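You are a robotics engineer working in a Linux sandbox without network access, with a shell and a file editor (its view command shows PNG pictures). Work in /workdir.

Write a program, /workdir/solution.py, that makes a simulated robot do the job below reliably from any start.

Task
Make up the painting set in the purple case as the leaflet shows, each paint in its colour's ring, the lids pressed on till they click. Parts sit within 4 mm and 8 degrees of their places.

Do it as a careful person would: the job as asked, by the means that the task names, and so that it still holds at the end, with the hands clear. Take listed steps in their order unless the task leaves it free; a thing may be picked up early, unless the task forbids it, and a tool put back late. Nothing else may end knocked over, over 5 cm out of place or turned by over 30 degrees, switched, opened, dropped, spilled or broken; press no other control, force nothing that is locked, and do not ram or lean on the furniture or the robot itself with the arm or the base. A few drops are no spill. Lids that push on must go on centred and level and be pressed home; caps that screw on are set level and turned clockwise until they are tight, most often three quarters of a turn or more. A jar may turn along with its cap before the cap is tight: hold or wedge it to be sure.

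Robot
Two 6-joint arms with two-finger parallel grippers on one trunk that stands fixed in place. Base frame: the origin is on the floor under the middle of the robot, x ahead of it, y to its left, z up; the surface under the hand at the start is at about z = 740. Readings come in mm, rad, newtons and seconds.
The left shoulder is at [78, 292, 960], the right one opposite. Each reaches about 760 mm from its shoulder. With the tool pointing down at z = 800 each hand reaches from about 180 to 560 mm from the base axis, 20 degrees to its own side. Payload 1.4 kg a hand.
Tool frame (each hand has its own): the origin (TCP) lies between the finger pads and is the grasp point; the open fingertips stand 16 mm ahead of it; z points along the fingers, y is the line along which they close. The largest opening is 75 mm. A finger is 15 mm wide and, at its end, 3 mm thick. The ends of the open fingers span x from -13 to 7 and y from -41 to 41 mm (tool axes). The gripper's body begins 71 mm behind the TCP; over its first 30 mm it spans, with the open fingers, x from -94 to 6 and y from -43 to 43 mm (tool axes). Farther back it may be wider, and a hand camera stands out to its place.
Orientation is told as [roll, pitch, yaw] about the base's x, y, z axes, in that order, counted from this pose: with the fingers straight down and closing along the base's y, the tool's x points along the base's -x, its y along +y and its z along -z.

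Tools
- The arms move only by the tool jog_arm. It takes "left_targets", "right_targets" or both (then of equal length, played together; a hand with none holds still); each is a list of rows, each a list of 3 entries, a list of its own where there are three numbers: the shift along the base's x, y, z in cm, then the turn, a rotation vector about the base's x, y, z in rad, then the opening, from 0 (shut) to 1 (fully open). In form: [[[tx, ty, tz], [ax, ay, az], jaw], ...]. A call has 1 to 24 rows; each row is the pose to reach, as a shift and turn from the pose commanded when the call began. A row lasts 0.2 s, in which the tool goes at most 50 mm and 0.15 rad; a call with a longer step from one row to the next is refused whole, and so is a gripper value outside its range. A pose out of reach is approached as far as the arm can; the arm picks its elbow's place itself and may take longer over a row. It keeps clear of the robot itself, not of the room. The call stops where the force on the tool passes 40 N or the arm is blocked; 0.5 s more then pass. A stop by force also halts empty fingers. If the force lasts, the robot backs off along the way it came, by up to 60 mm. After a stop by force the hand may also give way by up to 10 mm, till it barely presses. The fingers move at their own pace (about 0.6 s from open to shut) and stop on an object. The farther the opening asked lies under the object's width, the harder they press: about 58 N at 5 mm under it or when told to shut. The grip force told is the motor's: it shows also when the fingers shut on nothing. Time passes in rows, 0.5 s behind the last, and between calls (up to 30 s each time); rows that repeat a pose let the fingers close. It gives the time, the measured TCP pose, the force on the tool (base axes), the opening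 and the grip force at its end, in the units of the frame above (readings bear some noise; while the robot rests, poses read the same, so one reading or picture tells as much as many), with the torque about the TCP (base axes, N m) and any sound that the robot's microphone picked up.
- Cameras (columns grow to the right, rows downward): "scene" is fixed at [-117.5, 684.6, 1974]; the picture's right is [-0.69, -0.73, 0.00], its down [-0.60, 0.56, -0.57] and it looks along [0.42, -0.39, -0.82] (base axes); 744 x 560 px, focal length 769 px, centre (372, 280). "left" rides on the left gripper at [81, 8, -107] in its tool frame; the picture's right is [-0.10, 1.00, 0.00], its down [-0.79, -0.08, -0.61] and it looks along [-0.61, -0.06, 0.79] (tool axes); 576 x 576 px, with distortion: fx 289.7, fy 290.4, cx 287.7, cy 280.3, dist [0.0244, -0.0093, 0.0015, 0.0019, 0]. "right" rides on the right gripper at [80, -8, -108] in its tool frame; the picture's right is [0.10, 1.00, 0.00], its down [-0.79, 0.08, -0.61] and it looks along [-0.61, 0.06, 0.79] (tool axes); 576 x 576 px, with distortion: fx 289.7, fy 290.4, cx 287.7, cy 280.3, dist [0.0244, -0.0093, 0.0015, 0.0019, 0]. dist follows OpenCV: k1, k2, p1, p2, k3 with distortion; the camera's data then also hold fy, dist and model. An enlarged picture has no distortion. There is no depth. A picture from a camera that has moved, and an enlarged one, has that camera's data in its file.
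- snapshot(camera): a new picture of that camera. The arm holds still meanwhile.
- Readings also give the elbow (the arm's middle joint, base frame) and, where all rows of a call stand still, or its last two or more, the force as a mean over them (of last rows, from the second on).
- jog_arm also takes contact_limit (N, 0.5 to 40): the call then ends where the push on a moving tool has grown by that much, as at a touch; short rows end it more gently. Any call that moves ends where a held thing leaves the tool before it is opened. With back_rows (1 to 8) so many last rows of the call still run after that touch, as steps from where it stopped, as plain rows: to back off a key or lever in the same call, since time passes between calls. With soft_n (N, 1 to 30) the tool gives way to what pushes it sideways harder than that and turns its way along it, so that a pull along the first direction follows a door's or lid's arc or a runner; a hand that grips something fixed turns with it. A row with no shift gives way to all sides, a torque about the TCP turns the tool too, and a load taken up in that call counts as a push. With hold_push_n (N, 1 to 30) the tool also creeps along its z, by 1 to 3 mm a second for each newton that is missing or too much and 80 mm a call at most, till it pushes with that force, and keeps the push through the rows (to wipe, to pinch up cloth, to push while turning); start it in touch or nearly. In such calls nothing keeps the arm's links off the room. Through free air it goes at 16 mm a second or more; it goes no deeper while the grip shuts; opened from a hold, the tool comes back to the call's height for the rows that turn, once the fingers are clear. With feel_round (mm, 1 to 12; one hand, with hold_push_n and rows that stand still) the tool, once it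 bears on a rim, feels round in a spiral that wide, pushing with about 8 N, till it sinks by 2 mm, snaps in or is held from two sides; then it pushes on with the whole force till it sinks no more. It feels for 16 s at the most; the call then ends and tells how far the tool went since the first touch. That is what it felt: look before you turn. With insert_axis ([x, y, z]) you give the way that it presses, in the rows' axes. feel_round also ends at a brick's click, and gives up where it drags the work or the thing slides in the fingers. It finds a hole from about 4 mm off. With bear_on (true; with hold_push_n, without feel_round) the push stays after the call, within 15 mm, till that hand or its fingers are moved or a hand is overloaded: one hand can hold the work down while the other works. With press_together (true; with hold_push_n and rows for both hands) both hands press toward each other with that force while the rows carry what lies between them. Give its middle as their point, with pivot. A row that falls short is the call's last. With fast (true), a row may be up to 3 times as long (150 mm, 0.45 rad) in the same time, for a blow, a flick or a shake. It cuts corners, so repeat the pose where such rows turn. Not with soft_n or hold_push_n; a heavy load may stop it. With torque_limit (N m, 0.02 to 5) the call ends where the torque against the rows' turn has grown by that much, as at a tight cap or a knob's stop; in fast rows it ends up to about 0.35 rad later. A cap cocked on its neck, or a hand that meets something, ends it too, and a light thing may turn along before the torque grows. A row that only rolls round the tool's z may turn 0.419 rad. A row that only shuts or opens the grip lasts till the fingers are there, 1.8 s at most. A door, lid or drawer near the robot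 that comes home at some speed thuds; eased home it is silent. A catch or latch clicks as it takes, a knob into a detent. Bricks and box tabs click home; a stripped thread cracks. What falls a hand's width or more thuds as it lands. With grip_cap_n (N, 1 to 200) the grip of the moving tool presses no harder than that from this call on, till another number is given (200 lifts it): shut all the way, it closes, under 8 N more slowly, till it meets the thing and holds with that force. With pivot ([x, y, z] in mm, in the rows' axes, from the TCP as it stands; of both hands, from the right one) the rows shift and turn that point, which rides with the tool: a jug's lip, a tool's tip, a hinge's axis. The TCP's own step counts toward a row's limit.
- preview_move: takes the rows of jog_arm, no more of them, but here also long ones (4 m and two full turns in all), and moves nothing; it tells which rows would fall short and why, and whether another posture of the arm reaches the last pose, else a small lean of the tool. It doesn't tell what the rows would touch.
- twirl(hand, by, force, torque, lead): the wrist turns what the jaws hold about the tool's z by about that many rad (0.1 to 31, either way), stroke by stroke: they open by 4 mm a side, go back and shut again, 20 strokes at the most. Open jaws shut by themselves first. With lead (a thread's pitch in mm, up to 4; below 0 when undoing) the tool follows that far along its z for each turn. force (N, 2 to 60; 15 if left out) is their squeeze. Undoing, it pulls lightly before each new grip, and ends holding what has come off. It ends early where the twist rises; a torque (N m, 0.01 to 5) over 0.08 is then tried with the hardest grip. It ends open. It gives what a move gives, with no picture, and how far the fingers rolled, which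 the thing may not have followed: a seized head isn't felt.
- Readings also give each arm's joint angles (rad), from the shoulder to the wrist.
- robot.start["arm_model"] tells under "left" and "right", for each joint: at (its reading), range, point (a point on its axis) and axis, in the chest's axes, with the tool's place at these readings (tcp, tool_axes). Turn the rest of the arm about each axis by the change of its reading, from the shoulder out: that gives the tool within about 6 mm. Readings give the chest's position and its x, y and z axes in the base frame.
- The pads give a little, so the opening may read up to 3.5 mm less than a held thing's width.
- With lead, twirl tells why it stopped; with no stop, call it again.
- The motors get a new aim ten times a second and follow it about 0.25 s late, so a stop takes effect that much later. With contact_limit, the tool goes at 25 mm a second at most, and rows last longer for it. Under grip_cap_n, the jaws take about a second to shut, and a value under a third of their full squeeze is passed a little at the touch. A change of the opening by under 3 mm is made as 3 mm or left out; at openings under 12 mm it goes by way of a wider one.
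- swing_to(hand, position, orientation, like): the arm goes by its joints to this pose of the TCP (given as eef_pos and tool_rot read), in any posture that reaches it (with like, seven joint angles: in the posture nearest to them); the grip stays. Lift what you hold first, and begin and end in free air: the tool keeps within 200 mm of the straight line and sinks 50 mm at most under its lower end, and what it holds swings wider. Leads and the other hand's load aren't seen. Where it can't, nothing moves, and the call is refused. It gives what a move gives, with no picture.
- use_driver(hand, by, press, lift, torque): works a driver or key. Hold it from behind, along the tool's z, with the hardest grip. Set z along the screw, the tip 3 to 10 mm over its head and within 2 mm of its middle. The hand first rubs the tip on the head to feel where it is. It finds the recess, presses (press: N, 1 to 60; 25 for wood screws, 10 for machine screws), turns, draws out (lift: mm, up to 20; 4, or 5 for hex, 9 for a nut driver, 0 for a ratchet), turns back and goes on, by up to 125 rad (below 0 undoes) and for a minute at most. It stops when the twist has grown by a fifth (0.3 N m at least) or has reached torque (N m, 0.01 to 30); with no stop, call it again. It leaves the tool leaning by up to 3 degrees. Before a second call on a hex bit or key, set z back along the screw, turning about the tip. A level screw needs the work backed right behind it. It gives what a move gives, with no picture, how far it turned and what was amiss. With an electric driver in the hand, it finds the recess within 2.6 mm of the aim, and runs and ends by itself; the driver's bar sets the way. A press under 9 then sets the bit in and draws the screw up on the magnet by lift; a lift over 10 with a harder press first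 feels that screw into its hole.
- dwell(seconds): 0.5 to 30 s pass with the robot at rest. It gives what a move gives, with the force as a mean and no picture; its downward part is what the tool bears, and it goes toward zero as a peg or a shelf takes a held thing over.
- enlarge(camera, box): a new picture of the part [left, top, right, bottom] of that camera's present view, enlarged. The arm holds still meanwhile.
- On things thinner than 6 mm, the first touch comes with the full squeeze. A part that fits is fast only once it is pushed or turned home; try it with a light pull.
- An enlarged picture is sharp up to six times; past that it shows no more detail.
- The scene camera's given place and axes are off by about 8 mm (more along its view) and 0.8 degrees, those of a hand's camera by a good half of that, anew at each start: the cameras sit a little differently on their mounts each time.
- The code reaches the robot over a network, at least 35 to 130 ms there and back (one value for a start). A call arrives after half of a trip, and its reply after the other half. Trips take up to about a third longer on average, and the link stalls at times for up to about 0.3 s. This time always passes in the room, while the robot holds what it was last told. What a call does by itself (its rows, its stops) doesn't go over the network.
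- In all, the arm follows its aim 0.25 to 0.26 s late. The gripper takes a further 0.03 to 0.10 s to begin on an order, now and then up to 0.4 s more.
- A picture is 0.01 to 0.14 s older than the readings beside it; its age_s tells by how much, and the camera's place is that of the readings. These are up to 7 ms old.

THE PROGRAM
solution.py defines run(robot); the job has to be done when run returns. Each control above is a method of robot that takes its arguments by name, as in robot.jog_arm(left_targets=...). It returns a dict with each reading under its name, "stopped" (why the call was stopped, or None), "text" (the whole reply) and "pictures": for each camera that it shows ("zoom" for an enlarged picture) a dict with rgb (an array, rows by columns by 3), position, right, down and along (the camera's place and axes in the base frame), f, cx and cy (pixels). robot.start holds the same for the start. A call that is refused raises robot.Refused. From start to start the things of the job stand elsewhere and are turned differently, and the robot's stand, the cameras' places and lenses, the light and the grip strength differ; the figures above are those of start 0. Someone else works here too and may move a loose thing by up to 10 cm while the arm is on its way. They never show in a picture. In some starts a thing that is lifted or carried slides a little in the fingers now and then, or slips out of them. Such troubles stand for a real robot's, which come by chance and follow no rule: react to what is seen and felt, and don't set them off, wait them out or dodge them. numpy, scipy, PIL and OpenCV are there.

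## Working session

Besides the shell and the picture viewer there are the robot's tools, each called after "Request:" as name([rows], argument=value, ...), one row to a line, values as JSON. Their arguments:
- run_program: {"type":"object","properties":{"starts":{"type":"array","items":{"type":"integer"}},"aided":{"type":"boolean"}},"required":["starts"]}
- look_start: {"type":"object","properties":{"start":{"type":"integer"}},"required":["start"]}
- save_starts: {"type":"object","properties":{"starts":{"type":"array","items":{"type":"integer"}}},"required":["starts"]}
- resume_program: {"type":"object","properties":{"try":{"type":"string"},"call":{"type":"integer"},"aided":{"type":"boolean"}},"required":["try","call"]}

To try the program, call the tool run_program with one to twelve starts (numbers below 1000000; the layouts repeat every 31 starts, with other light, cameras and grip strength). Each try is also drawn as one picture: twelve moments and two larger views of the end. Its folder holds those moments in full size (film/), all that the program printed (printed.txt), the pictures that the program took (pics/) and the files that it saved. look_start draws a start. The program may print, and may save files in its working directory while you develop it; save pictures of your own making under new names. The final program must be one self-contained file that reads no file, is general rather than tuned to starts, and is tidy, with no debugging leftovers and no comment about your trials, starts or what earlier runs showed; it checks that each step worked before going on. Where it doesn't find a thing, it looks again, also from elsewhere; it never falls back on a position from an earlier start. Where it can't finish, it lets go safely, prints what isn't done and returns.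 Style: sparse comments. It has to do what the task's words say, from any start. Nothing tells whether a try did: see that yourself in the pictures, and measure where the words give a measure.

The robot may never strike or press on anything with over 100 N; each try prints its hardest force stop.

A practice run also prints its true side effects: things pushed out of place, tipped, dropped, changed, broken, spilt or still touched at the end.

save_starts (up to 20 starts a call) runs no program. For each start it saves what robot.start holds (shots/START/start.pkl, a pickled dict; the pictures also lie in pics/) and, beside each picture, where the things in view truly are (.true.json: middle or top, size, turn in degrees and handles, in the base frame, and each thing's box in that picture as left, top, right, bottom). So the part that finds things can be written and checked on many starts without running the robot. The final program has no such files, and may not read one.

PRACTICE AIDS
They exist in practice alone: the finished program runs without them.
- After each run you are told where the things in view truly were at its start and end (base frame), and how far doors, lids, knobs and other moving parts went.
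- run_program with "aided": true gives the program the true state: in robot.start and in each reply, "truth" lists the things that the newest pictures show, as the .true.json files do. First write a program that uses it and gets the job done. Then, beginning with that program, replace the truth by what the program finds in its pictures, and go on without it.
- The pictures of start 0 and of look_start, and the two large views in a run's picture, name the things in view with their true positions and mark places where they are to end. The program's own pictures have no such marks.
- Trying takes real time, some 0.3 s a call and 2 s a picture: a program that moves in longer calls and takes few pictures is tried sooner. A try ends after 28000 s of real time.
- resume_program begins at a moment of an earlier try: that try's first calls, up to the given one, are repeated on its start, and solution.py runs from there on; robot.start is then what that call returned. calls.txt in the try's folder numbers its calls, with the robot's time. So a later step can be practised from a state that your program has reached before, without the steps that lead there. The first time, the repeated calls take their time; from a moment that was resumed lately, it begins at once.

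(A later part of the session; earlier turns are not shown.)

```bash
cd /workdir && cat src/10_base.py src/15_shapes.py src/20_view.py
```

```text
import copy
import itertools

import numpy as np
import cv2
from scipy.optimize import least_squares
from scipy.spatial.transform import Rotation

TABLE = 740.0
SIDE = {"left": 1.0, "right": -1.0}
DOWN = np.diag([-1.0, 1.0, -1.0])
DEG = np.pi / 180
UP = np.array([0.0, 0.0, 1.0])


def turn(axis, a):
    R = np.zeros(np.shape(a) + (3, 3))
    i, j = (axis + 1) % 3, (axis + 2) % 3
    R[..., axis, axis] = 1
    R[..., i, i] = R[..., j, j] = np.cos(a)
    R[..., j, i], R[..., i, j] = np.sin(a), -np.sin(a)
    return R


def rx(a):
    return turn(0, a)


def ry(a):
    return turn(1, a)


def rz(a):
    return turn(2, a)


def expm(v):
    return cv2.Rodrigues(np.asarray(v, float))[0]


def logm(R):
    return Rotation.from_matrix(R).as_rotvec()


def vec(*parts):
    return np.stack(np.broadcast_arrays(*parts), -1).astype(float)


def pose(p=(0, 0, 0), R=np.eye(3)):
    T = np.zeros(np.broadcast_shapes(np.shape(p)[:-1], R.shape[:-2]) + (4, 4))
    T[..., :3, :3], T[..., :3, 3], T[..., 3, 3] = R, p, 1
    return T


def flat(x, y, yaw=0.0, z=TABLE):
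    return pose(vec(x, y, z), rz(yaw))


def raised(T, dz):
    return pose(vec(0, 0, dz)) @ T


def inv(T):
    R = T[..., :3, :3].swapaxes(-1, -2)
    return pose(-(R @ T[..., :3, 3:])[..., 0], R)


def apply(T, P):
    if T.ndim == 2:
        return np.asarray(P) @ T[:3, :3].T + T[:3, 3]
    return np.asarray(P) @ T[..., :3, :3].swapaxes(-1, -2) + T[..., None, :3, 3]


def nudged(T, x):
    """T shifted by x[:3] and turned about its own origin by x[3:], both in the outer frame."""
    return pose(T[:3, 3] + x[:3], expm(x[3:]) @ T[:3, :3])


def between(A, B):
    return np.r_[B[:3, 3] - A[:3, 3], logm(B[:3, :3] @ A[:3, :3].T)]


def yaw_of(T):
    return np.arctan2(T[..., 1, 0] - T[..., 0, 1], T[..., 0, 0] + T[..., 1, 1])


def wrap(a, period=2 * np.pi):
    return (a + period / 2) % period - period / 2


def norm(v):
    return np.linalg.norm(v, axis=-1)


def unit(v):
    return v / (norm(v)[..., None] + 1e-12)


def lifted(P, z):
    return np.c_[P, np.broadcast_to(z, len(P))]


def circle(r, n=48):
    a = np.arange(n) * 2 * np.pi / n
    return r * np.c_[np.cos(a), np.sin(a)]


def resample(P, step):
    Q = np.r_[P, P[:1]]
    s = np.r_[0, np.cumsum(norm(np.diff(Q, axis=0)))]
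    t = np.linspace(0, s[-1], int(round(s[-1] / step)), endpoint=False)
    return np.c_[np.interp(t, s, Q[:, 0]), np.interp(t, s, Q[:, 1])]


def outward(P):
    t = unit(np.roll(P, -1, 0) - np.roll(P, 1, 0))
    return np.c_[t[:, 1], -t[:, 0]]


def outline(text):
    return np.array(text.split(), float).reshape(-1, 2) / 10


# Outlines about their middles, as x y pairs in tenths of a millimetre.
POCKETS = {
    "star": """-4 234 -13 230 -20 223 -60 154 -87 125 -123 106 -206 88 -222 77 -224 72 -224 63 -215 45 -165 -11
        -146 -46 -140 -85 -146 -169 -142 -184 -135 -191 -131 -192 -121 -191 -37 -159 2 -153 41 -160 109 -191
        124 -194 134 -193 142 -187 147 -168 139 -88 144 -49 165 -9 221 55 224 64 223 74 217 82 208 86 130
        103 90 123 62 151 18 224 6 232""",
    "butterfly": """233 187 221 196 198 206 168 210 153 210 120 200 67 172 27 175 17 173 6 164 -16 130 -24 124 -33 120
        -43 120 -47 122 -71 147 -80 152 -90 154 -100 152 -124 135 -129 133 -198 141 -238 133 -263 117 -278
        97 -287 74 -290 49 -288 35 -274 -3 -242 -41 -208 -62 -156 -78 -152 -81 -150 -85 -151 -90 -179 -126
        -184 -140 -186 -154 -184 -174 -178 -193 -169 -206 -152 -224 -140 -232 -121 -239 -96 -240 -81 -236
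        -41 -217 3 -169 16 -160 34 -152 64 -152 112 -165 152 -167 181 -161 210 -142 226 -117 231 -103 229
        -68 225 -59 212 -43 186 -29 179 -23 179 -18 182 -14 211 6 234 32 239 41 259 87 263 132 262 141 250
        169""",
    "daisy": """116 197 88 208 63 209 54 206 7 177 -3 176 -54 207 -64 208 -89 207 -103 204 -121 194 -132 185 -145
        169 -153 146 -150 96 -152 87 -160 81 -196 65 -215 48 -223 30 -228 16 -228 -14 -221 -38 -206 -58 -198
        -64 -157 -83 -154 -86 -151 -96 -153 -146 -151 -155 -137 -182 -118 -198 -90 -209 -60 -209 -46 -204 -9
        -179 1 -176 10 -180 52 -207 86 -209 96 -207 119 -197 144 -172 154 -144 150 -89 157 -83 198 -64 216
        -47 227 -19 228 11 227 21 220 40 211 51 196 64 159 80 152 87 150 96 151 151 149 161 139 178 125 192""",
    "frog": """261 8 252 31 244 44 179 106 139 181 132 188 116 199 82 209 58 208 48 205 4 181 -5 178 -15 177 -48
        188 -70 199 -104 204 -119 200 -127 195 -156 167 -161 159 -174 111 -183 93 -239 43 -248 32 -261 4
        -264 -35 -256 -69 -236 -104 -208 -132 -174 -154 -124 -175 -94 -181 -15 -187 50 -183 104 -174 156
        -157 196 -136 231 -108 248 -83 259 -61 264 -36 264 -11""",
    "heart": """-82 270 -116 262 -157 243 -192 215 -218 185 -241 146 -256 104 -264 65 -265 15 -256 -45 -239 -97 -212
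        -156 -183 -203 -150 -240 -113 -274 -81 -289 -42 -293 16 -278 87 -240 156 -191 216 -138 250 -95 275
        -46 289 8 291 62 286 97 273 135 248 166 228 181 171 201 81 206 2 257 -42 269""",
    "paw": """-64 251 -81 241 -91 230 -109 184 -128 148 -194 95 -201 88 -214 61 -218 46 -221 12 -216 -28 -206 -77
        -191 -119 -170 -153 -136 -189 -115 -204 -75 -224 -46 -232 8 -236 53 -230 91 -217 124 -195 141 -177
        170 -130 184 -104 218 -5 221 30 218 50 213 64 205 76 158 135 134 200 126 212 105 226 86 231 61 232
        27 222 18 222 -6 240 -15 245 -54 252""",
}


def given_pose(picture):
    u, _, vt = np.linalg.svd(np.array([picture["right"], picture["down"], picture["along"]]).T)
    return pose(picture["position"], u @ vt)


class View:
    """An undistorted picture. Camera poses are given apart from it, as frame-from-camera."""

    def __init__(self, picture, name=None, light=5.4):
        self.name, self.rgb, self.given = name, picture["rgb"], given_pose(picture)
        self.f = picture["f"]
        self.centre = np.array([picture["cx"], picture["cy"]]) - 0.5
        self.size = np.array(self.rgb.shape[1::-1])
        self.smooth = cv2.GaussianBlur(self.rgb.astype(np.float32), (0, 0), 0.8)
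        self.log = np.log(self.smooth + 10)
        self.hidden = np.zeros(self.rgb.shape[:2], np.uint8)
        some = self.log[::4, ::4]
        table = some[table_green(some) & (some.mean(-1) > 4.3)]
        self.light = np.percentile(table.mean(1), 65) + 0.28 if len(table) > 1500 else light
        self.white = self.light + np.array([0.04, 0.017, -0.057])

    def project(self, cam, P):
        v = (np.asarray(P) - cam[:3, 3]) @ cam[:3, :3]
        return self.f * v[..., :2] / np.maximum(v[..., 2:], 1e-3) + self.centre

    def rays(self, cam, u):
        u = np.asarray(u, float)
        return np.concatenate([(u - self.centre) / self.f, np.ones(u.shape[:-1] + (1,))], -1) @ cam[:3, :3].T

    def ground(self, cam, u, z):
        d = self.rays(cam, u)
        return cam[:3, 3] + d * (z - cam[2, 3]) / np.minimum(d[..., 2:], -1e-3)

    def plan_view(self, cam, z, low, high, step):
        """The log colours on a level grid (rows along y), where they show, and the grid's points."""
        X, Y = np.meshgrid(np.arange(low[0], high[0], step), np.arange(low[1], high[1], step))
        P = vec(X, Y, z)
        u = self.project(cam, P)
        return sample(self.log, u), self.shows(u), P

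    def shows(self, u, margin=2):
        ok = ((u > margin) & (u < self.size - 1 - margin)).all(-1)
        i = np.where(ok[..., None], u, 0).astype(int)
        return ok & (self.hidden[i[..., 1], i[..., 0]] == 0)

    def hide(self, u, grow=0, mask=None):
        mask = self.hidden if mask is None else mask
        hull = cv2.convexHull(np.clip(u, -9000, 9000).round().astype(np.int32))
        cv2.fillConvexPoly(mask, hull, 1)
        if grow:
            cv2.polylines(mask, [hull], True, 1, int(2 * grow) + 1)

    def slopes(self, cam, P, n):
        """How far points move along the picture normals n per unit of their own shift."""
        v = (P - cam[:3, 3]) @ cam[:3, :3]
        g = np.c_[n, -(n * v[:, :2]).sum(1) / v[:, 2]] * self.f / v[:, 2:]
        return g @ cam[:3, :3].T

    def normals(self, cam, P, along, across):
        u = self.project(cam, P)
        t = unit(self.project(cam, P + 0.1 * along) - u)
        n = np.c_[t[:, 1], -t[:, 0]]
        side = ((self.project(cam, P + 0.1 * across) - u) * n).sum(1)
        return u, n * np.where(side < 0, -1, 1)[:, None]


def sample(image, u):
    u = np.clip(u, -1e4, 1e4).astype(np.float32)
    return cv2.remap(image, u[..., 0], u[..., 1], cv2.INTER_LINEAR, borderMode=cv2.BORDER_REPLICATE)


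def peak(g, k):
    i = np.arange(len(k))
    k = np.clip(k, 1, g.shape[1] - 2)
    a, b, c = g[i, k - 1], g[i, k], g[i, k + 1]
    return k + np.clip(0.5 * (a - c) / np.minimum(a - 2 * b + c, -1e-9), -1, 1)


def scan(view, u, n, reach, measure):
    """Along each normal, the place where a measure of the log colour rises most.

    Gives its offset in pixels, its strength and the log colours before and behind it."""
    s = np.arange(-reach - 3, reach + 3.1, 0.5)
    line, beside = u[:, None] + s[None, :, None] * n[:, None], 1.3 * n[:, None, ::-1] * [1, -1]
    values = sum(sample(view.smooth, line + k * beside) for k in (-1, 0, 1)) / 3
    logs = np.log(values + 10)
    level = measure(logs)
    step = (level[:, 6:] - level[:, :-6])[:, 3:-3]
    k = (step * (1 - 0.35 * (s[6:-6] / reach) ** 2)).argmax(1)
    i = np.arange(len(k))
    sharp = norm(values[:, 2:] - values[:, :-2])
    near = abs(np.arange(sharp.shape[1]) - (k + 5)[:, None]) <= 3
    at = peak(sharp, (sharp * near).argmax(1))
    return s[0] + 0.5 * (at + 1), step[i, k], logs[i, k], logs[i, k + 12]


def ridges(view, u, n, reach, most=4):
    """Along each normal, the offsets of the sharpest changes of colour, with weights from 0 to 1."""
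    s = np.arange(-reach - 1, reach + 1.1, 0.5)
    line, beside = u[:, None] + s[None, :, None] * n[:, None], 1.3 * n[:, None, ::-1] * [1, -1]
    values = sum(sample(view.smooth, line + k * beside) for k in (-1, 0, 1)) / 3
    sharp = norm(values[:, 2:] - values[:, :-2])
    tops = np.pad((sharp[:, 1:-1] > sharp[:, 2:]) & (sharp[:, 1:-1] >= sharp[:, :-2]), ((0, 0), (1, 1))) * sharp
    order = np.argsort(-tops, 1)[:, :most]
    strength = np.take_along_axis(tops, order, 1)
    offsets = s[0] + 0.5 * (vec(*[peak(sharp, k) for k in order.T]) + 1)
    return offsets, strength ** 2 / (strength ** 2 + 6 ** 2)


def chroma(logs):
    return logs - logs.mean(-1, keepdims=True)


def greenness(logs):
    return logs[..., 1] - (logs[..., 0] + logs[..., 2]) / 2


def table_green(logs):
    return (abs(greenness(logs) - 0.18) < 0.09) & (logs[..., 1] > logs[..., 0])


def purpleness(logs):
    return np.minimum(logs[..., 0], logs[..., 2]) - logs[..., 1]


def robust_step(J, r, prior, pull, scale):
    """One reweighted least-squares step for J x = r, with a prior that pulls toward x = pull."""
    w = 1 / (1 + (r / (4 * scale)) ** 2)
    for _ in range(5):
        H = J.T @ (J * w[:, None]) / scale ** 2
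        x = np.linalg.solve(H + prior, J.T @ (w * r) / scale ** 2 + prior @ pull)
        w = 1 / (1 + ((r - J @ x) / (1.5 * scale)) ** 2) ** 2
    return x, H, r - J @ x


def stiffness(mm, deg):
    return np.diag(1 / np.r_[np.broadcast_to(mm, 3), np.broadcast_to(deg, 3) * DEG] ** 2)
```

```bash
cd /workdir && cat src/30_case.py src/35_gripper.py
```

```text
# The case in its own frame: x along the row of rings, y toward it, z from the table.
FLOOR, FOAM, RING, RIM = 8.0, 16.0, 16.3, 17.6
FIGURES = {"star": (-68, 3), "butterfly": (0, 3), "daisy": (68, 3),
           "frog": (-68, -61), "heart": (0, -61), "paw": (68, -61)}
PAINTS = {"red": (-112, 68), "yellow": (-56, 68), "green": (0, 68), "blue": (56, 68), "pink": (112, 68)}
SLOTS = {"slot 1": (-128, -28), "slot 2": (128, -28)}
COLOURS = {"red": (205, 50, 45), "yellow": (225, 185, 40), "green": (60, 155, 75), "blue": (60, 125, 195),
           "pink": (235, 130, 155), "wood": (170, 130, 75), "foam": (100, 55, 125), "handle": (210, 65, 85), "white": (200, 200, 200)}
TINT = {k: chroma(np.log(np.add(c, 10.0))) for k, c in COLOURS.items()}


def slot_outline():
    a = np.linspace(0, np.pi / 2, 5)
    quarter = np.r_[np.c_[15 + 6 * np.cos(a), 11 + 6 * np.sin(a)], [[5.75, 17], [5.75, 63.7]]]
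    half = np.r_[quarter, quarter[::-1] * [-1, 1]]
    return np.r_[half, -half]


class CaseModel:
    GRID = 0.25

    def __init__(self):
        self.holes = {k: outline(POCKETS[k]) + c for k, c in FIGURES.items()}
        self.holes.update({k: slot_outline() + c for k, c in SLOTS.items()})
        self.holes.update({k: circle(15.7) + c for k, c in PAINTS.items()})
        cut = np.zeros((int(216 / self.GRID), int(328 / self.GRID)), np.uint8)
        for P in self.holes.values():
            cv2.fillPoly(cut, [np.round(self.cell(P) * 16).astype(np.int32)], 1, shift=4)
        self.inside = cv2.distanceTransform(cut, cv2.DIST_L2, 5) * self.GRID
        self.lips = {k: (resample(P, 2.5), outward(resample(P, 2.5))) for k, P in self.holes.items()}

    def cell(self, P):
        return (P[..., :2] + [164, 108]) / self.GRID - 0.5

    def depth_in_hole(self, P):
        return sample(self.inside, self.cell(P).reshape(-1, P.shape[-2], 2)).reshape(P.shape[:-1])

    def purple(self, P, eye):
        """Whether the foam is what shows at the points P of its top, seen from eye."""
        below = P + (P - eye) * (FOAM - FLOOR) / (eye[2] - FOAM)
        ok = (abs(P[..., :2]) < [154, 98]).all(-1)
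        ok &= (self.depth_in_hole(P) == 0) | (self.depth_in_hole(below) == 0)
        for c in PAINTS.values():
            ok &= abs(norm(P[..., :2] - c) - 19) > 3
        return ok

    def edges(self, eye, filled):
        """The foam's borders that show from eye: points, directions into the foam, colours beyond."""
        parts = [(lifted(circle(22, 40) + c, RING), circle(1, 40), k) for k, c in PAINTS.items()]
        for axis, half, length in ((0, 154, 98), (1, 98, 154)):
            for sign in (-1, 1):
                P = np.zeros((length // 2, 2))
                P[:, axis], P[:, 1 - axis] = sign * half, np.linspace(4 - length, length - 4, len(P))
                N = np.zeros_like(P)
                N[:, axis] = -sign
                parts.append((lifted(P, RIM if eye[axis] * sign > half else FOAM), N, "wood"))
        for name, (P, N) in self.lips.items():
            if name in filled or name in PAINTS:
                continue
            far = ((P - eye[:2]) * N).sum(1) > 0
            z = np.where(far, FLOOR, FOAM)
            other = lifted(P, z) + (lifted(P, z) - eye) * ((FOAM + FLOOR - 2 * z) / (z - eye[2]))[:, None]
            ok = self.depth_in_hole(other - lifted(N, 0)) > 1
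            parts.append((lifted(P, z)[ok], N[ok], "wood"))
        return (np.concatenate([p[0] for p in parts]), lifted(np.concatenate([p[1] for p in parts]), 0),
                np.concatenate([np.tile(TINT[p[2]], (len(p[0]), 1)) for p in parts]))


CASE = CaseModel()


def align_case_roughly(view, cam, prior):
    """Brings the camera's pose in the case's frame near by matching blurred maps of purple."""
    seen = np.clip((purpleness(view.log) - 0.12) / 0.16, 0, 1).astype(np.float32)
    first = cam
    X, Y = np.meshgrid(np.arange(-210, 211, 3.0), np.arange(-156, 157, 3.0))
    P = np.stack([X, Y, np.full_like(X, FOAM)], -1)
    for blur in (7, 7, 7, 4, 4, 4, 4, 2.5, 2.5, 2.5, 1.5, 1.5):
        u = view.project(cam, P)
        ok = view.shows(u).astype(np.float32)
        if ok.sum() < 300:
            break
        cover = cv2.GaussianBlur(ok, (0, 0), blur) + 1e-3
        have, want = [cv2.GaussianBlur(m * ok, (0, 0), blur) / cover
                      for m in (sample(seen, u), CASE.purple(P, cam[:3, 3]).astype(np.float32))]
        gy, gx = np.gradient((have + want) / 2, 3.0)
        use = (ok > 0) & (cover > 0.5)
        d = P[use] - cam[:3, 3]
        g = np.c_[gx[use], gy[use], -(gx[use] * d[:, 0] + gy[use] * d[:, 1]) / d[:, 2]]
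        x = robust_step(np.c_[g, np.cross(d, g)], (have - want)[use], prior * blur ** 2,
                        between(cam, first), 0.2)[0]
        cam = nudged(cam, x)
    return cam


def align_case(view, cam, prior, filled=(), reaches=(9, 6, 4, 3), start=None):
    """Fits the camera's pose in the case's frame to the foam's borders.

    Gives the pose, its information matrix, and the count and share of the border points that agree."""
    first, H, good, share = cam, np.zeros((6, 6)), 0, 0.0
    cam = cam if start is None else start
    for reach in reaches:
        P, N, beyond = CASE.edges(cam[:3, 3], filled)
        u, n = view.normals(cam, P, np.cross(UP, N), N)
        shown = view.shows(u) & view.shows(u + 3 * n) & view.shows(u - 3 * n)
        if shown.sum() < 20:
            return cam, H, 0, 0.0
        P, u, n, beyond = P[shown], u[shown], n[shown], beyond[shown]
        change = unit(TINT["foam"] - beyond)
        offset, strength, before, behind = scan(view, u, n, reach, lambda c: (c * change[:, None]).sum(2))
        ok = (strength > 0.1) & (purpleness(behind) > 0.08)
        ok &= (unit(chroma(before)) * unit(beyond)).sum(1) > 0.3
        if ok.sum() < 20:
            return cam, H, 0, 0.0
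        g = view.slopes(cam, P[ok], n[ok])
        x, H, r = robust_step(-np.c_[g, np.cross(P[ok] - cam[:3, 3], g)], offset[ok], prior,
                              between(cam, first), max(0.6, reach / 5))
        cam = nudged(cam, x)
        good = int((abs(r) < 1).sum())
        share = good / shown.sum()
    return cam, H / 4, good, share


def find_case(view, cam):
    """Searches the whole table; gives the case's pose or None."""
    logs, shown, P = view.plan_view(cam, TABLE + FOAM, (0, -700), (1000, 700), 5.0)
    seen = np.where(shown, np.where(purpleness(logs) > 0.2, 1, -1), 0).astype(np.float32)
    grid = vec(*np.meshgrid(np.arange(-210, 211, 5.0), np.arange(-210, 211, 5.0)), FOAM)
    guesses = []
    for yaw in np.arange(0, 360, 6) * DEG:
        Q = grid @ rz(yaw)
        template = np.where(CASE.purple(Q, np.array([0, 0, 1e6])), 1, -0.3 * (abs(Q[..., :2]) < [180, 124]).all(-1))
        score = cv2.filter2D(seen, -1, template.astype(np.float32), borderType=cv2.BORDER_CONSTANT)
        guesses.append((score.max(), *P.reshape(-1, 3)[score.argmax(), :2], yaw))
    best, most = None, 0
    for _, x, y, yaw in sorted(guesses, reverse=True)[:2]:
        for case in (flat(x, y, yaw), flat(x, y, yaw + np.pi)):
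            eye = align_case_roughly(view, inv(case) @ cam, stiffness(40, 3))
            eye, _, good, share = align_case(view, eye, stiffness(15, 1), reaches=(4, 3, 2))
            if good > max(most, 100) and share > 0.35:
                middle = view.ground(cam, view.project(eye, np.array([[0, 0, FOAM], [100, 0, FOAM]])), TABLE + FOAM)
                best, most = flat(*middle[0, :2], np.arctan2(*(middle[1] - middle[0])[1::-1])), good
    return best


# A finger's corners in the tool frame, with y counted outward from its pad.
FINGER_BACK = np.array([[5.7, 2.7, 16.0], [5.7, 7.0, -10.5], [5.7, 24.3, -51.5]])
FINGER_PAD = np.array([[5.3, 0.2, 16.5], [-6.5, 0.1, 16.2], [-18.5, 0.1, 2.5], [-46, 1.9, -27.5]])


def on_finger(P, side, opening):
    return (np.asarray(P, float) + [0, opening / 2, 0]) * [1, side, 1]


def along_line(corners, step):
    s = np.r_[0, np.cumsum(norm(np.diff(corners, axis=0)))]
    t = np.linspace(0, s[-1], int(s[-1] / step) + 2)
    return vec(*[np.interp(t, s, c) for c in corners.T])


def hide_gripper(view, mount, margin):
    view.hidden[:] = 0
    grow = margin * view.f / 130
    tip = np.r_[FINGER_BACK[:2], FINGER_PAD[:3]]
    base = np.r_[FINGER_BACK[1:], FINGER_PAD[2:], [[5.7, 28, -64], [-70, 2, -58], [5.7, 0, -64]]]
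    for side in (-1, 1):
        for P in (tip, base):
            view.hide(view.project(mount, on_finger(P, side, view.opening)), grow)
    view.hide(view.project(mount, [[x, y, z] for y in (-66, 66) for x, z in ((6, -53), (10, -125))]), grow)


def align_fingers(view, mount, reaches):
    """Fits the camera's pose in the tool frame to the fingers' outlines; gives it and its information matrix."""
    parts = []
    for side in (-1, 1):
        for line, inward in ((FINGER_BACK, (0, -1, 0)), (FINGER_PAD, (0, 1, 0)),
                             (np.array([[5.5, 0.9, 16.4], [5.5, 1.9, 16.4]]), (0, 0, -1))):
            P = on_finger(along_line(line, 1.5 if len(line) > 2 else 0.2), side, view.opening)
            P = P[1:-1][(P[1:-1, 2] > -40) & (P[1:-1, 0] > -36)]
            parts.append((P, unit(np.gradient(P, axis=0)), np.tile(np.multiply(inward, [1, side, 1]), (len(P), 1))))
    P, along, inward = [np.concatenate(p) for p in zip(*parts)]
    first, H = mount, None
    for reach in reaches:
        u, n = view.normals(mount, P, along, inward)
        offset, strength, _, behind = scan(view, u, n, reach, lambda c: -np.minimum(c.max(2), 4.7))
        ok = (strength > 0.2) & (abs(chroma(behind)).max(1) < 0.2)
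        if ok.sum() < 40:
            return first, None
        g = view.slopes(mount, P[ok], n[ok])
        x, H, r = robust_step(-np.c_[g, np.cross(P[ok] - mount[:3, 3], g)], offset[ok], stiffness(4, 0.4),
                              between(mount, first), max(0.5, reach / 5))
        mount = nudged(mount, x)
    return mount, H / 6 if (abs(r) < 1).sum() > 0.45 * len(P) else None


def hide_arm(view, cam, frames):
    ball = np.r_[np.eye(3), -np.eye(3), unit(np.indices((2, 2, 2)).reshape(3, -1).T - 0.5)]
    joints = list(frames[:5, :3, 3]) + list(apply(frames[5], [[-44, 0, -70], [0, 0, -20]]))
    for A, B in zip(joints, joints[1:]):
        P = np.r_[A + 55 * ball, B + 55 * ball]
        if ((P - cam[:3, 3]) @ cam[:3, 2]).min() > 30:
            view.hide(view.project(cam, P))


def hand_points(mount):
    """Points on the hand's outside, and for each the way it goes along y as the fingers open."""
    finger = [along_line(line, step) for line, step in (
        (np.r_[FINGER_BACK, [[5.7, 28, -64]]], 6), (np.array([[5.7, 0, 16.3], [5.7, 0, -40]]), 8),
        (np.array([[5.7, 2.7, 16.3], [-7, 2.7, 16.3], [-19, 5, 2.5], [-72, 20, -56]]), 6),
        (np.array([[5.7, 0, 16.3], [-7, 0, 16.3], [-19, 0, 2.5], [-72, 2, -56]]), 8))]
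    finger = np.concatenate(finger)
    body = [along_line(np.array([[x, -45, z], [x, 45, z]]), 15) for x, z in ((7, -56), (7, -100), (-94, -71))]
    body.append(np.array([[-85, y, z] for y in (-35, 35) for z in (-120, -180, -240)]))
    camera = [apply(mount, along_line(np.array([[-14, -10, z], [14, -10, z]]), 7)) for z in (1, -10, -22)]
    camera.append(apply(mount, [[x, 12, z] for x in (-14, 14) for z in (1, -22)]))
    fixed = np.concatenate(body + camera)
    return (np.r_[finger, finger * [1, -1, 1], fixed],
            np.r_[np.ones(len(finger)), -np.ones(len(finger)), np.zeros(len(fixed))])
```

```bash
cd /workdir && cat src/36_parts.py
```

```text
class Upright:
    """A part with upright walls, in its own frame: z from its foot, turned as it lies in the case."""
    GRID = 0.25
    rest = 0.0

    def __init__(self, name, rim, height, rounding, symmetry, colour="white"):
        self.name, self.height, self.rounding, self.symmetry, self.colour = name, height, rounding, symmetry, colour
        self.spin = 0 if symmetry else 2
        self.rim = resample(rim, 1.5)
        self.out = outward(self.rim)
        self.radius = norm(self.rim).max()
        self.layers = [("white", lifted(self.rim, z)) for z in np.linspace(0, height - rounding / 2, 7)]
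        inside = np.zeros((320, 320), np.uint8)
        cv2.fillPoly(inside, [np.round((rim / self.GRID + 159.5) * 16).astype(np.int32)], 1, shift=4)
        self.depth = cv2.distanceTransform(inside, cv2.DIST_L2, 5) * self.GRID

    def blocks(self, P, eye):
        """Whether the lines of sight through the points P pass through the part."""
        z = np.linspace(0.1, self.height - 0.1, 40)
        d = P - eye
        d[:, 2] = np.minimum(d[:, 2], -0.05 * norm(d[:, :2]))
        xy = P[:, None, :2] + d[:, None, :2] * ((z - P[:, 2:]) / d[:, 2:])[..., None]
        inset = self.rounding - np.sqrt(self.rounding ** 2 - np.maximum(z - self.height + self.rounding, 0) ** 2)
        return (sample(self.depth, xy / self.GRID + 159.5) > inset + 0.3).any(1)

    def edges(self, eye):
        """The outline as seen from eye: points, tangents, inward directions and the colours inside."""
        N = lifted(self.out, 0)
        along, r = np.cross(UP, N), self.rounding
        centre = lifted(self.rim, self.height - r) - r * N
        ray = unit(centre - eye)
        away = (ray * N).sum(1)
        top = unit(N * abs(ray[:, 2:]) + UP * abs(away)[:, None])
        near = away < 0
        P = np.where(near[:, None], lifted(self.rim, 0), centre + r * top)
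        N = np.where(near[:, None], unit(N - UP), top)
        grazing = np.flatnonzero(near != np.roll(near, 1))
        for z in np.arange(2, self.height - r, 1.5):
            P = np.r_[P, lifted(self.rim[grazing], z)]
            N, along = np.r_[N, lifted(self.out[grazing], 0)], np.r_[along, np.tile(UP, (len(grazing), 1))]
        free = ~self.blocks(P + 0.6 * N, eye)
        return P[free], along[free], -N[free], np.zeros((free.sum(), 3))

    def creases(self, eye):
        return self.edges(eye)[:2]


class Pot(Upright):
    LABEL, NECK, MOUTH, PAINT = 0.9, 21.0, 13.33, 27.7

    def __init__(self, colour):
        super().__init__(colour, circle(15, 96), 30.0, 1.6, 0, colour)
        hue = "red" if colour == "pink" else colour
        self.layers = [(hue if z < self.NECK else "white", lifted(self.rim, z)) for z in (0, 7, 14, 20, 21, 25, 30)]
        self.layers.append((hue, lifted(circle(12.8), 29.3)))

    def edges(self, eye):
        P, along, inward, tints = super().edges(eye)
        P[:, 2] = np.maximum(P[:, 2], self.LABEL)
        tints[P[:, 2] < self.NECK] = TINT[self.colour]
        N = lifted(circle(1, 56), 0)
        facing = (N * unit(eye * [1, 1, 0])).sum(1)
        band = (facing > 0.3) & (norm(eye[:2]) > 0.2 * eye[2])
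        mouth = N * self.MOUTH + UP * np.where(facing > 0, 30, self.PAINT)[:, None]
        steep = eye[2] - 30 > np.where(facing > 0, 0.1, 0.6) * norm(eye[:2])
        more = np.r_[(N * 15 + UP * self.NECK)[band], mouth[steep]]
        around = np.cross(UP, unit(more * [1, 1, 0]))
        into = np.where(more[:, 2:] == self.NECK, -UP, np.cross(UP, around))
        return (np.r_[P, more], np.r_[along, around], np.r_[inward, into],
                np.r_[tints, np.tile(TINT[self.colour], (len(more), 1))])

    def creases(self, eye):
        return turned_lines(eye, 15, (self.LABEL, self.NECK, 29), ((14.1, 30), (self.MOUTH, 30)))


class Lid(Upright):
    def __init__(self):
        super().__init__("lid", circle(17.5, 96), 11.7, 1.3, 0)


def turned_lines(eye, radius, levels, on_top):
    """The lines on a round part that show from eye, as points and tangents."""
    N = lifted(circle(1, 72), 0)
    near = N[N @ unit(eye * [1, 1, 0]) > 0.35]
    rings = [near * radius + z * UP for z in levels] + [N * r + z * UP for r, z in on_top if eye[2] > z + 8]
    P = np.concatenate(rings)
    turn_off = np.arccos(min(radius / norm(eye[:2]), 1))
    z = np.arange(levels[0] + 1, levels[-1], 1.0)
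    sides = np.concatenate([radius * rz(a) @ unit(eye * [1, 1, 0]) + z[:, None] * UP for a in (turn_off, -turn_off)])
    return np.r_[P, sides], np.r_[unit(np.cross(UP, P)), np.tile(UP, (len(sides), 1))]


class Brush:
    """Lies along y with its bristles ahead."""
    name, symmetry, spin, height, radius, rest = "brush", 1, 1, 10.0, 63.0, 12.0
    END, FERRULE, BRISTLES, TIP = -62.5, 27.5, 44.5, 62.5

    def __init__(self):
        self.rim = resample(np.array([[5, self.END], [5, self.TIP], [-5, self.TIP], [-5, self.END]]), 2.5)
        self.out = outward(self.rim)
        spans = (("red", self.END, self.FERRULE), ("grey", self.FERRULE, self.BRISTLES), ("tan", self.BRISTLES, 60))
        self.layers = [(hue, np.array([[w, a, z], [w, b, z], [-w, b, z], [-w, a, z]]))
                       for w, z in ((3.5, 1.5), (5, 5), (3.5, 8.5)) for hue, a, b in spans]

    def edges(self, eye):
        axis = np.array([0.0, 1.0, 0.0])
        y = np.arange(self.END + 2, self.FERRULE - 1, 2.0)
        centre = vec(0, np.r_[y, y], 5)
        N = unit(np.cross(centre - eye, axis)) * np.repeat([1, -1], len(y))[:, None]
        parts = [(centre + 5 * N, np.tile(axis, (len(N), 1)), -N)]
        ring = np.insert(circle(1, 40), 1, 0, axis=1)
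        facing = ring @ unit((eye - [0, 0, 5]) * [1, 0, 1])
        for y, inward, shown in ((self.FERRULE, -axis, facing > 0.3),
                                 (self.END, axis, facing * np.sign(eye[1] - self.END) > 0.3)):
            parts.append((5 * ring[shown] + [0, y, 5], np.cross(ring[shown], axis), np.tile(inward, (shown.sum(), 1))))
        P, along, inward = [np.concatenate(p) for p in zip(*parts)]
        return P, along, inward, np.tile(TINT["handle"], (len(P), 1))

    def creases(self, eye):
        return self.edges(eye)[:2]


def shrunk(P, by):
    P = resample(P, 0.5)
    Q = P - by * outward(P)
    return Q[norm(Q[:, None] - P).min(1) > by - 0.03]


MODELS = {name: Upright(name, shrunk(outline(POCKETS[name]), 1.05), height, rounding, symmetry)
          for name, height, rounding, symmetry in (("star", 16.7, 2.4, 5), ("butterfly", 16.1, 2.0, 1),
                                                   ("daisy", 16.1, 2.7, 6), ("frog", 16.7, 2.0, 1),
                                                   ("heart", 18.4, 1.8, 1), ("paw", 15.9, 1.7, 1))}
MODELS.update({colour: Pot(colour) for colour in PAINTS})
MODELS.update(lid=Lid(), brush=Brush())


def off_white(logs, white):
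    d = logs - white
    return np.hypot(greenness(d), 0.25 * (d[..., 0] - d[..., 2]))


def hue_maps(logs, white):
    """For each hue, from -1 to 1, how much the pixels look like it."""
    c, light = chroma(logs - white), (logs - white).mean(-1)
    plain = (0.085 - off_white(logs, white)) / 0.04
    maps = {"white": np.minimum(plain, (light + 0.95) / 0.15), "grey": plain + 0.5,
            "tan": np.minimum((c[..., 0] - c[..., 2] - 0.12) / 0.1, (c[..., 0] - c[..., 1] + 0.02) / 0.03)}
    for hue, tint, least in (("red", "handle", 0.2), ("yellow", "yellow", 0.6), ("green", "green", 0.33),
                             ("blue", "blue", 0.3)):
        amount = c @ unit(TINT[tint])
        maps[hue] = np.minimum((amount - least) / 0.08, (amount / (norm(c) + 1e-6) - 0.82) / 0.06)
    return {hue: m.clip(-1, 1).astype(np.float32) for hue, m in maps.items()}


def match(view, cam, spot, choices, span):
    """Slides silhouettes over the picture round a spot. Gives (score, model, pose), the best first."""
    middle = np.r_[spot[:2], spot[2] + 8]
    centre, scale = view.project(cam, middle), view.f / max((middle - cam[:3, 3]) @ cam[:3, 2], 30)
    half = int(max(model.radius for model, _ in choices) * 1.25 + 14)
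    steps = np.arange(-half - span, half + span + 1)
    u = centre + scale * vec(*np.meshgrid(steps, steps))
    shown = view.shows(u)
    maps = {hue: m * shown for hue, m in hue_maps(sample(view.log, u), view.white).items()}
    found = []
    for model, yaw in choices:
        T = flat(*spot[:2], yaw, spot[2])
        hues = sorted({hue for hue, _ in model.layers})
        drawn = np.zeros((2 * half + 1, 2 * half + 1), np.uint8)
        for hue, P in model.layers:
            corners = ((view.project(cam, apply(T, P)) - centre) / scale + half).clip(-999, 999)
            cv2.fillPoly(drawn, [np.round(corners * 8).astype(np.int32)], hues.index(hue) + 1, shift=3)
        score = sum(cv2.matchTemplate(maps[hue], (drawn == i + 1).astype(np.float32), cv2.TM_CCORR)
                    for i, hue in enumerate(hues))
        _, best, _, at = cv2.minMaxLoc(score)
        T[:2, 3] = view.ground(cam, centre + scale * (np.array(at) - span), middle[2])[:2]
        found.append((best, model, T))
    return sorted(found, key=lambda f: -f[0])


class Fit:
    """A part's pose fitted to its edges in a picture, with the share of the visible edge that agrees."""

    def __init__(self, view, cam, model, guess, prior, reaches=(4, 2.5, 1.5, 1), start=None):
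        self.model, self.pose = model, guess if start is None else start
        self.share, self.shown, self.information, self.points = 0.0, 0.0, np.zeros((6, 6)), np.zeros((0, 2))
        scale = view.f / max((guess[:3, 3] - cam[:3, 3]) @ cam[:3, 2], 30)
        if model.spin:
            axis = np.r_[0, 0, 0, guess[:3, model.spin]]
            prior = prior + 1e6 * np.outer(axis, axis)
        self.guess, self.prior = guess, prior
        for reach in reaches:
            eye = inv(self.pose) @ cam
            P, along, inward, tints = model.edges(eye[:3, 3])
            u, n = view.normals(eye, P, along, inward)
            shown = view.shows(u) & view.shows(u - 3 * n)
            if shown.sum() < 12:
                self.share = 0.0
                return
            P, u, n, tints = apply(self.pose, P[shown]), u[shown], n[shown], tints[shown]
            pixels = max(round(reach * scale), 3)
            offset, strength, _, _ = scan(view, u, n, pixels, lambda c: self.likeness(c, tints, view.white))
            ok = (strength > 0.025) & view.shows(u + (offset[:, None] - 2) * n)
            g = view.slopes(cam, P[ok], n[ok])
            x, H, r = robust_step(np.c_[g, np.cross(P[ok] - self.pose[:3, 3], g)], offset[ok], prior,
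                                  between(self.pose, guess), max(0.6, 0.25 * scale, pixels / 5))
            self.pose, self.information = nudged(self.pose, x), H / 4
            self.share = np.exp(-0.5 * (r / max(0.8, 0.45 * scale)) ** 2).sum() / len(u)
            self.shown, self.points = shown.mean(), u[ok] + offset[ok, None] * n[ok]

    def sharpen(self, view, cam):
        """Moves the pose onto the sharpest lines nearby, trying several distances from the camera."""
        for ranges in ((0, -1.5, 1.5, -3, 3, -5, 5), (0,)):
            eye, middle = inv(self.pose) @ cam, apply(self.pose, UP * self.model.height / 2)
            scale = view.f / ((middle - cam[:3, 3]) @ cam[:3, 2])
            P, along = self.model.creases(eye[:3, 3])
            u, n = view.normals(eye, P, along, along)
            shown = view.shows(u)
            if shown.sum() < 12:
                return self
            P, u, n = apply(self.pose, P[shown]), u[shown], n[shown]
            offsets, weights = ridges(view, u, n, max(1.1 * scale, 3))
            g = view.slopes(cam, P, n)
            J = np.c_[g, np.cross(P - self.pose[:3, 3], g)]
            pull, tries = between(self.pose, self.guess), []
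            for further in ranges:
                x = np.r_[further * unit(middle - cam[:3, 3]), 0, 0, 0]
                for spread in np.maximum(scale * np.array([0.22, 0.15, 0.1, 0.07, 0.07, 0.07]), 0.5):
                    near = weights * np.exp(-0.5 * ((offsets - (J @ x)[:, None]) / spread) ** 2)
                    w = near / (near.sum(1, keepdims=True) + 0.15) / (2 * spread) ** 2
                    x = np.linalg.solve(J.T @ (J * w.sum(1)[:, None]) + self.prior,
                                        J.T @ (w * offsets).sum(1) + self.prior @ pull)
                tries.append((np.log1p(near.sum(1) / 0.15).sum() / 4 - 0.5 * (x - pull) @ self.prior @ (x - pull), x))
            self.pose = nudged(self.pose, max(tries, key=lambda t: t[0])[1])
        return self

    @staticmethod
    def likeness(logs, tints, white):
        pale = 0.3 * np.minimum((logs - white).mean(-1) + 0.7, 0) - np.minimum(off_white(logs, white), 0.3)
        coloured = 0.4 * ((logs - white) * unit(tints)[:, None]).sum(-1)
        return np.where(tints.any(1)[:, None], coloured, pale)


LYING = stiffness([15, 15, 3], [1.5, 1.5, 15])
FAR_OFF = stiffness([15, 15, 0.1], [0.5, 0.5, 15])


def paint_of(view, cam, T):
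    """Tells red from pink by the deepest colour, as glare pales the paint."""
    side = 15 * unit((cam[:3, 3] - T[:3, 3]) * [1, 1, 0])
    depth = 0
    for P in (lifted(circle(7, 12), 28), np.array([rz(a) @ side + z * UP for a in (-0.5, 0, 0.5) for z in (8, 12, 16)])):
        u = view.project(cam, T[:3, 3] + P)
        logs = sample(view.log, u[None])[0]
        depth = max(depth, np.median((logs[:, 0] - logs[:, 1]) * view.shows(u)))
    return "red" if depth > 0.92 else "pink"


def best_fit(view, cam, spot, choices, span, tries=4):
    fits, found = [], match(view, cam, spot, choices, span)
    for score, model, T in found:
        if score < max(60, 0.7 * found[0][0]) or len(fits) == tries:
            break
        period = 2 * np.pi / max(model.symmetry, 1)
        if not any(f.model is model and abs(wrap(yaw_of(f.pose) - yaw_of(T), period)) < 16 * DEG for f in fits):
            fits.append(Fit(view, cam, model, T, FAR_OFF if view.name == "scene" else LYING))
            fits[-1].merit = fits[-1].share + 0.5 * score / found[0][0]
    best = max(fits, key=lambda f: f.merit, default=None)
    if best is None or best.share < 0.6 or best.shown < 0.5:
        return None
    if best.model.name in ("red", "pink"):
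        best.model = MODELS[paint_of(view, cam, best.pose)]
    return best


def turns_of(model):
    period = 360 / model.symmetry if model.symmetry else 1
    return [(model, a * DEG) for a in np.arange(0, period, 12)]


def detect(view, cam, low, high, skip):
    """All the parts that show between two corners of the table, but for spots that `skip` turns down."""
    step = 2.0
    logs, shown, P = view.plan_view(cam, TABLE + 14, low, high, step)
    maps = {hue: np.where(shown, m, -1).astype(np.float32) for hue, m in hue_maps(logs, view.white).items()}
    reach = norm(vec(*np.mgrid[-30:31, -30:31])) * step
    disc, ring = [m.astype(np.float32) / m.sum() for m in (reach <= 11, abs(reach - 52) < 8)]
    thing = cv2.filter2D(np.max([maps[hue] for hue in ("white", "red", "yellow", "green", "blue")], 0), -1, disc)
    bare = shown & (table_green(logs) | (logs.mean(-1) < view.light - 0.8))
    thing[cv2.filter2D(bare.astype(np.float32), -1, ring) < 0.25 * cv2.filter2D(shown.astype(np.float32), -1, ring)] = -1
    thing = cv2.GaussianBlur(thing, (0, 0), 3)
    choices = [c for name, model in MODELS.items() if name not in ("pink", "brush") for c in turns_of(model)]
    fits = []
    for _ in range(40):
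        i = np.unravel_index(thing.argmax(), thing.shape)
        if thing[i] < 0.25:
            break
        fit = None if skip(P[i]) else best_fit(view, cam, np.r_[P[i][:2], TABLE], choices, 16)
        thing[norm(P - P[i]) < 22] = -1
        if fit and not any(norm(f.pose[:2, 3] - fit.pose[:2, 3]) < 20 for f in fits):
            fits.append(fit)
            thing[norm(P[..., :2] - fit.pose[:2, 3]) < fit.model.radius + 6] = -1
    count, labels = cv2.connectedComponents((maps["red"] > 0).astype(np.uint8))
    for label in range(1, count):
        points = P[labels == label]
        if 80 < len(points) < 600 and not skip(points.mean(0)):
            middle, (w, h), angle = cv2.minAreaRect(points[:, :2].astype(np.float32))
            if max(w, h) > 50 and min(w, h) < 35:
                yaw = angle * DEG + (w > h) * np.pi / 2
                fits.append(best_fit(view, cam, np.r_[middle, TABLE + Brush.rest],
                                     [(MODELS["brush"], yaw + a) for a in (0, np.pi)], 35))
    return [f for f in fits if f]
```

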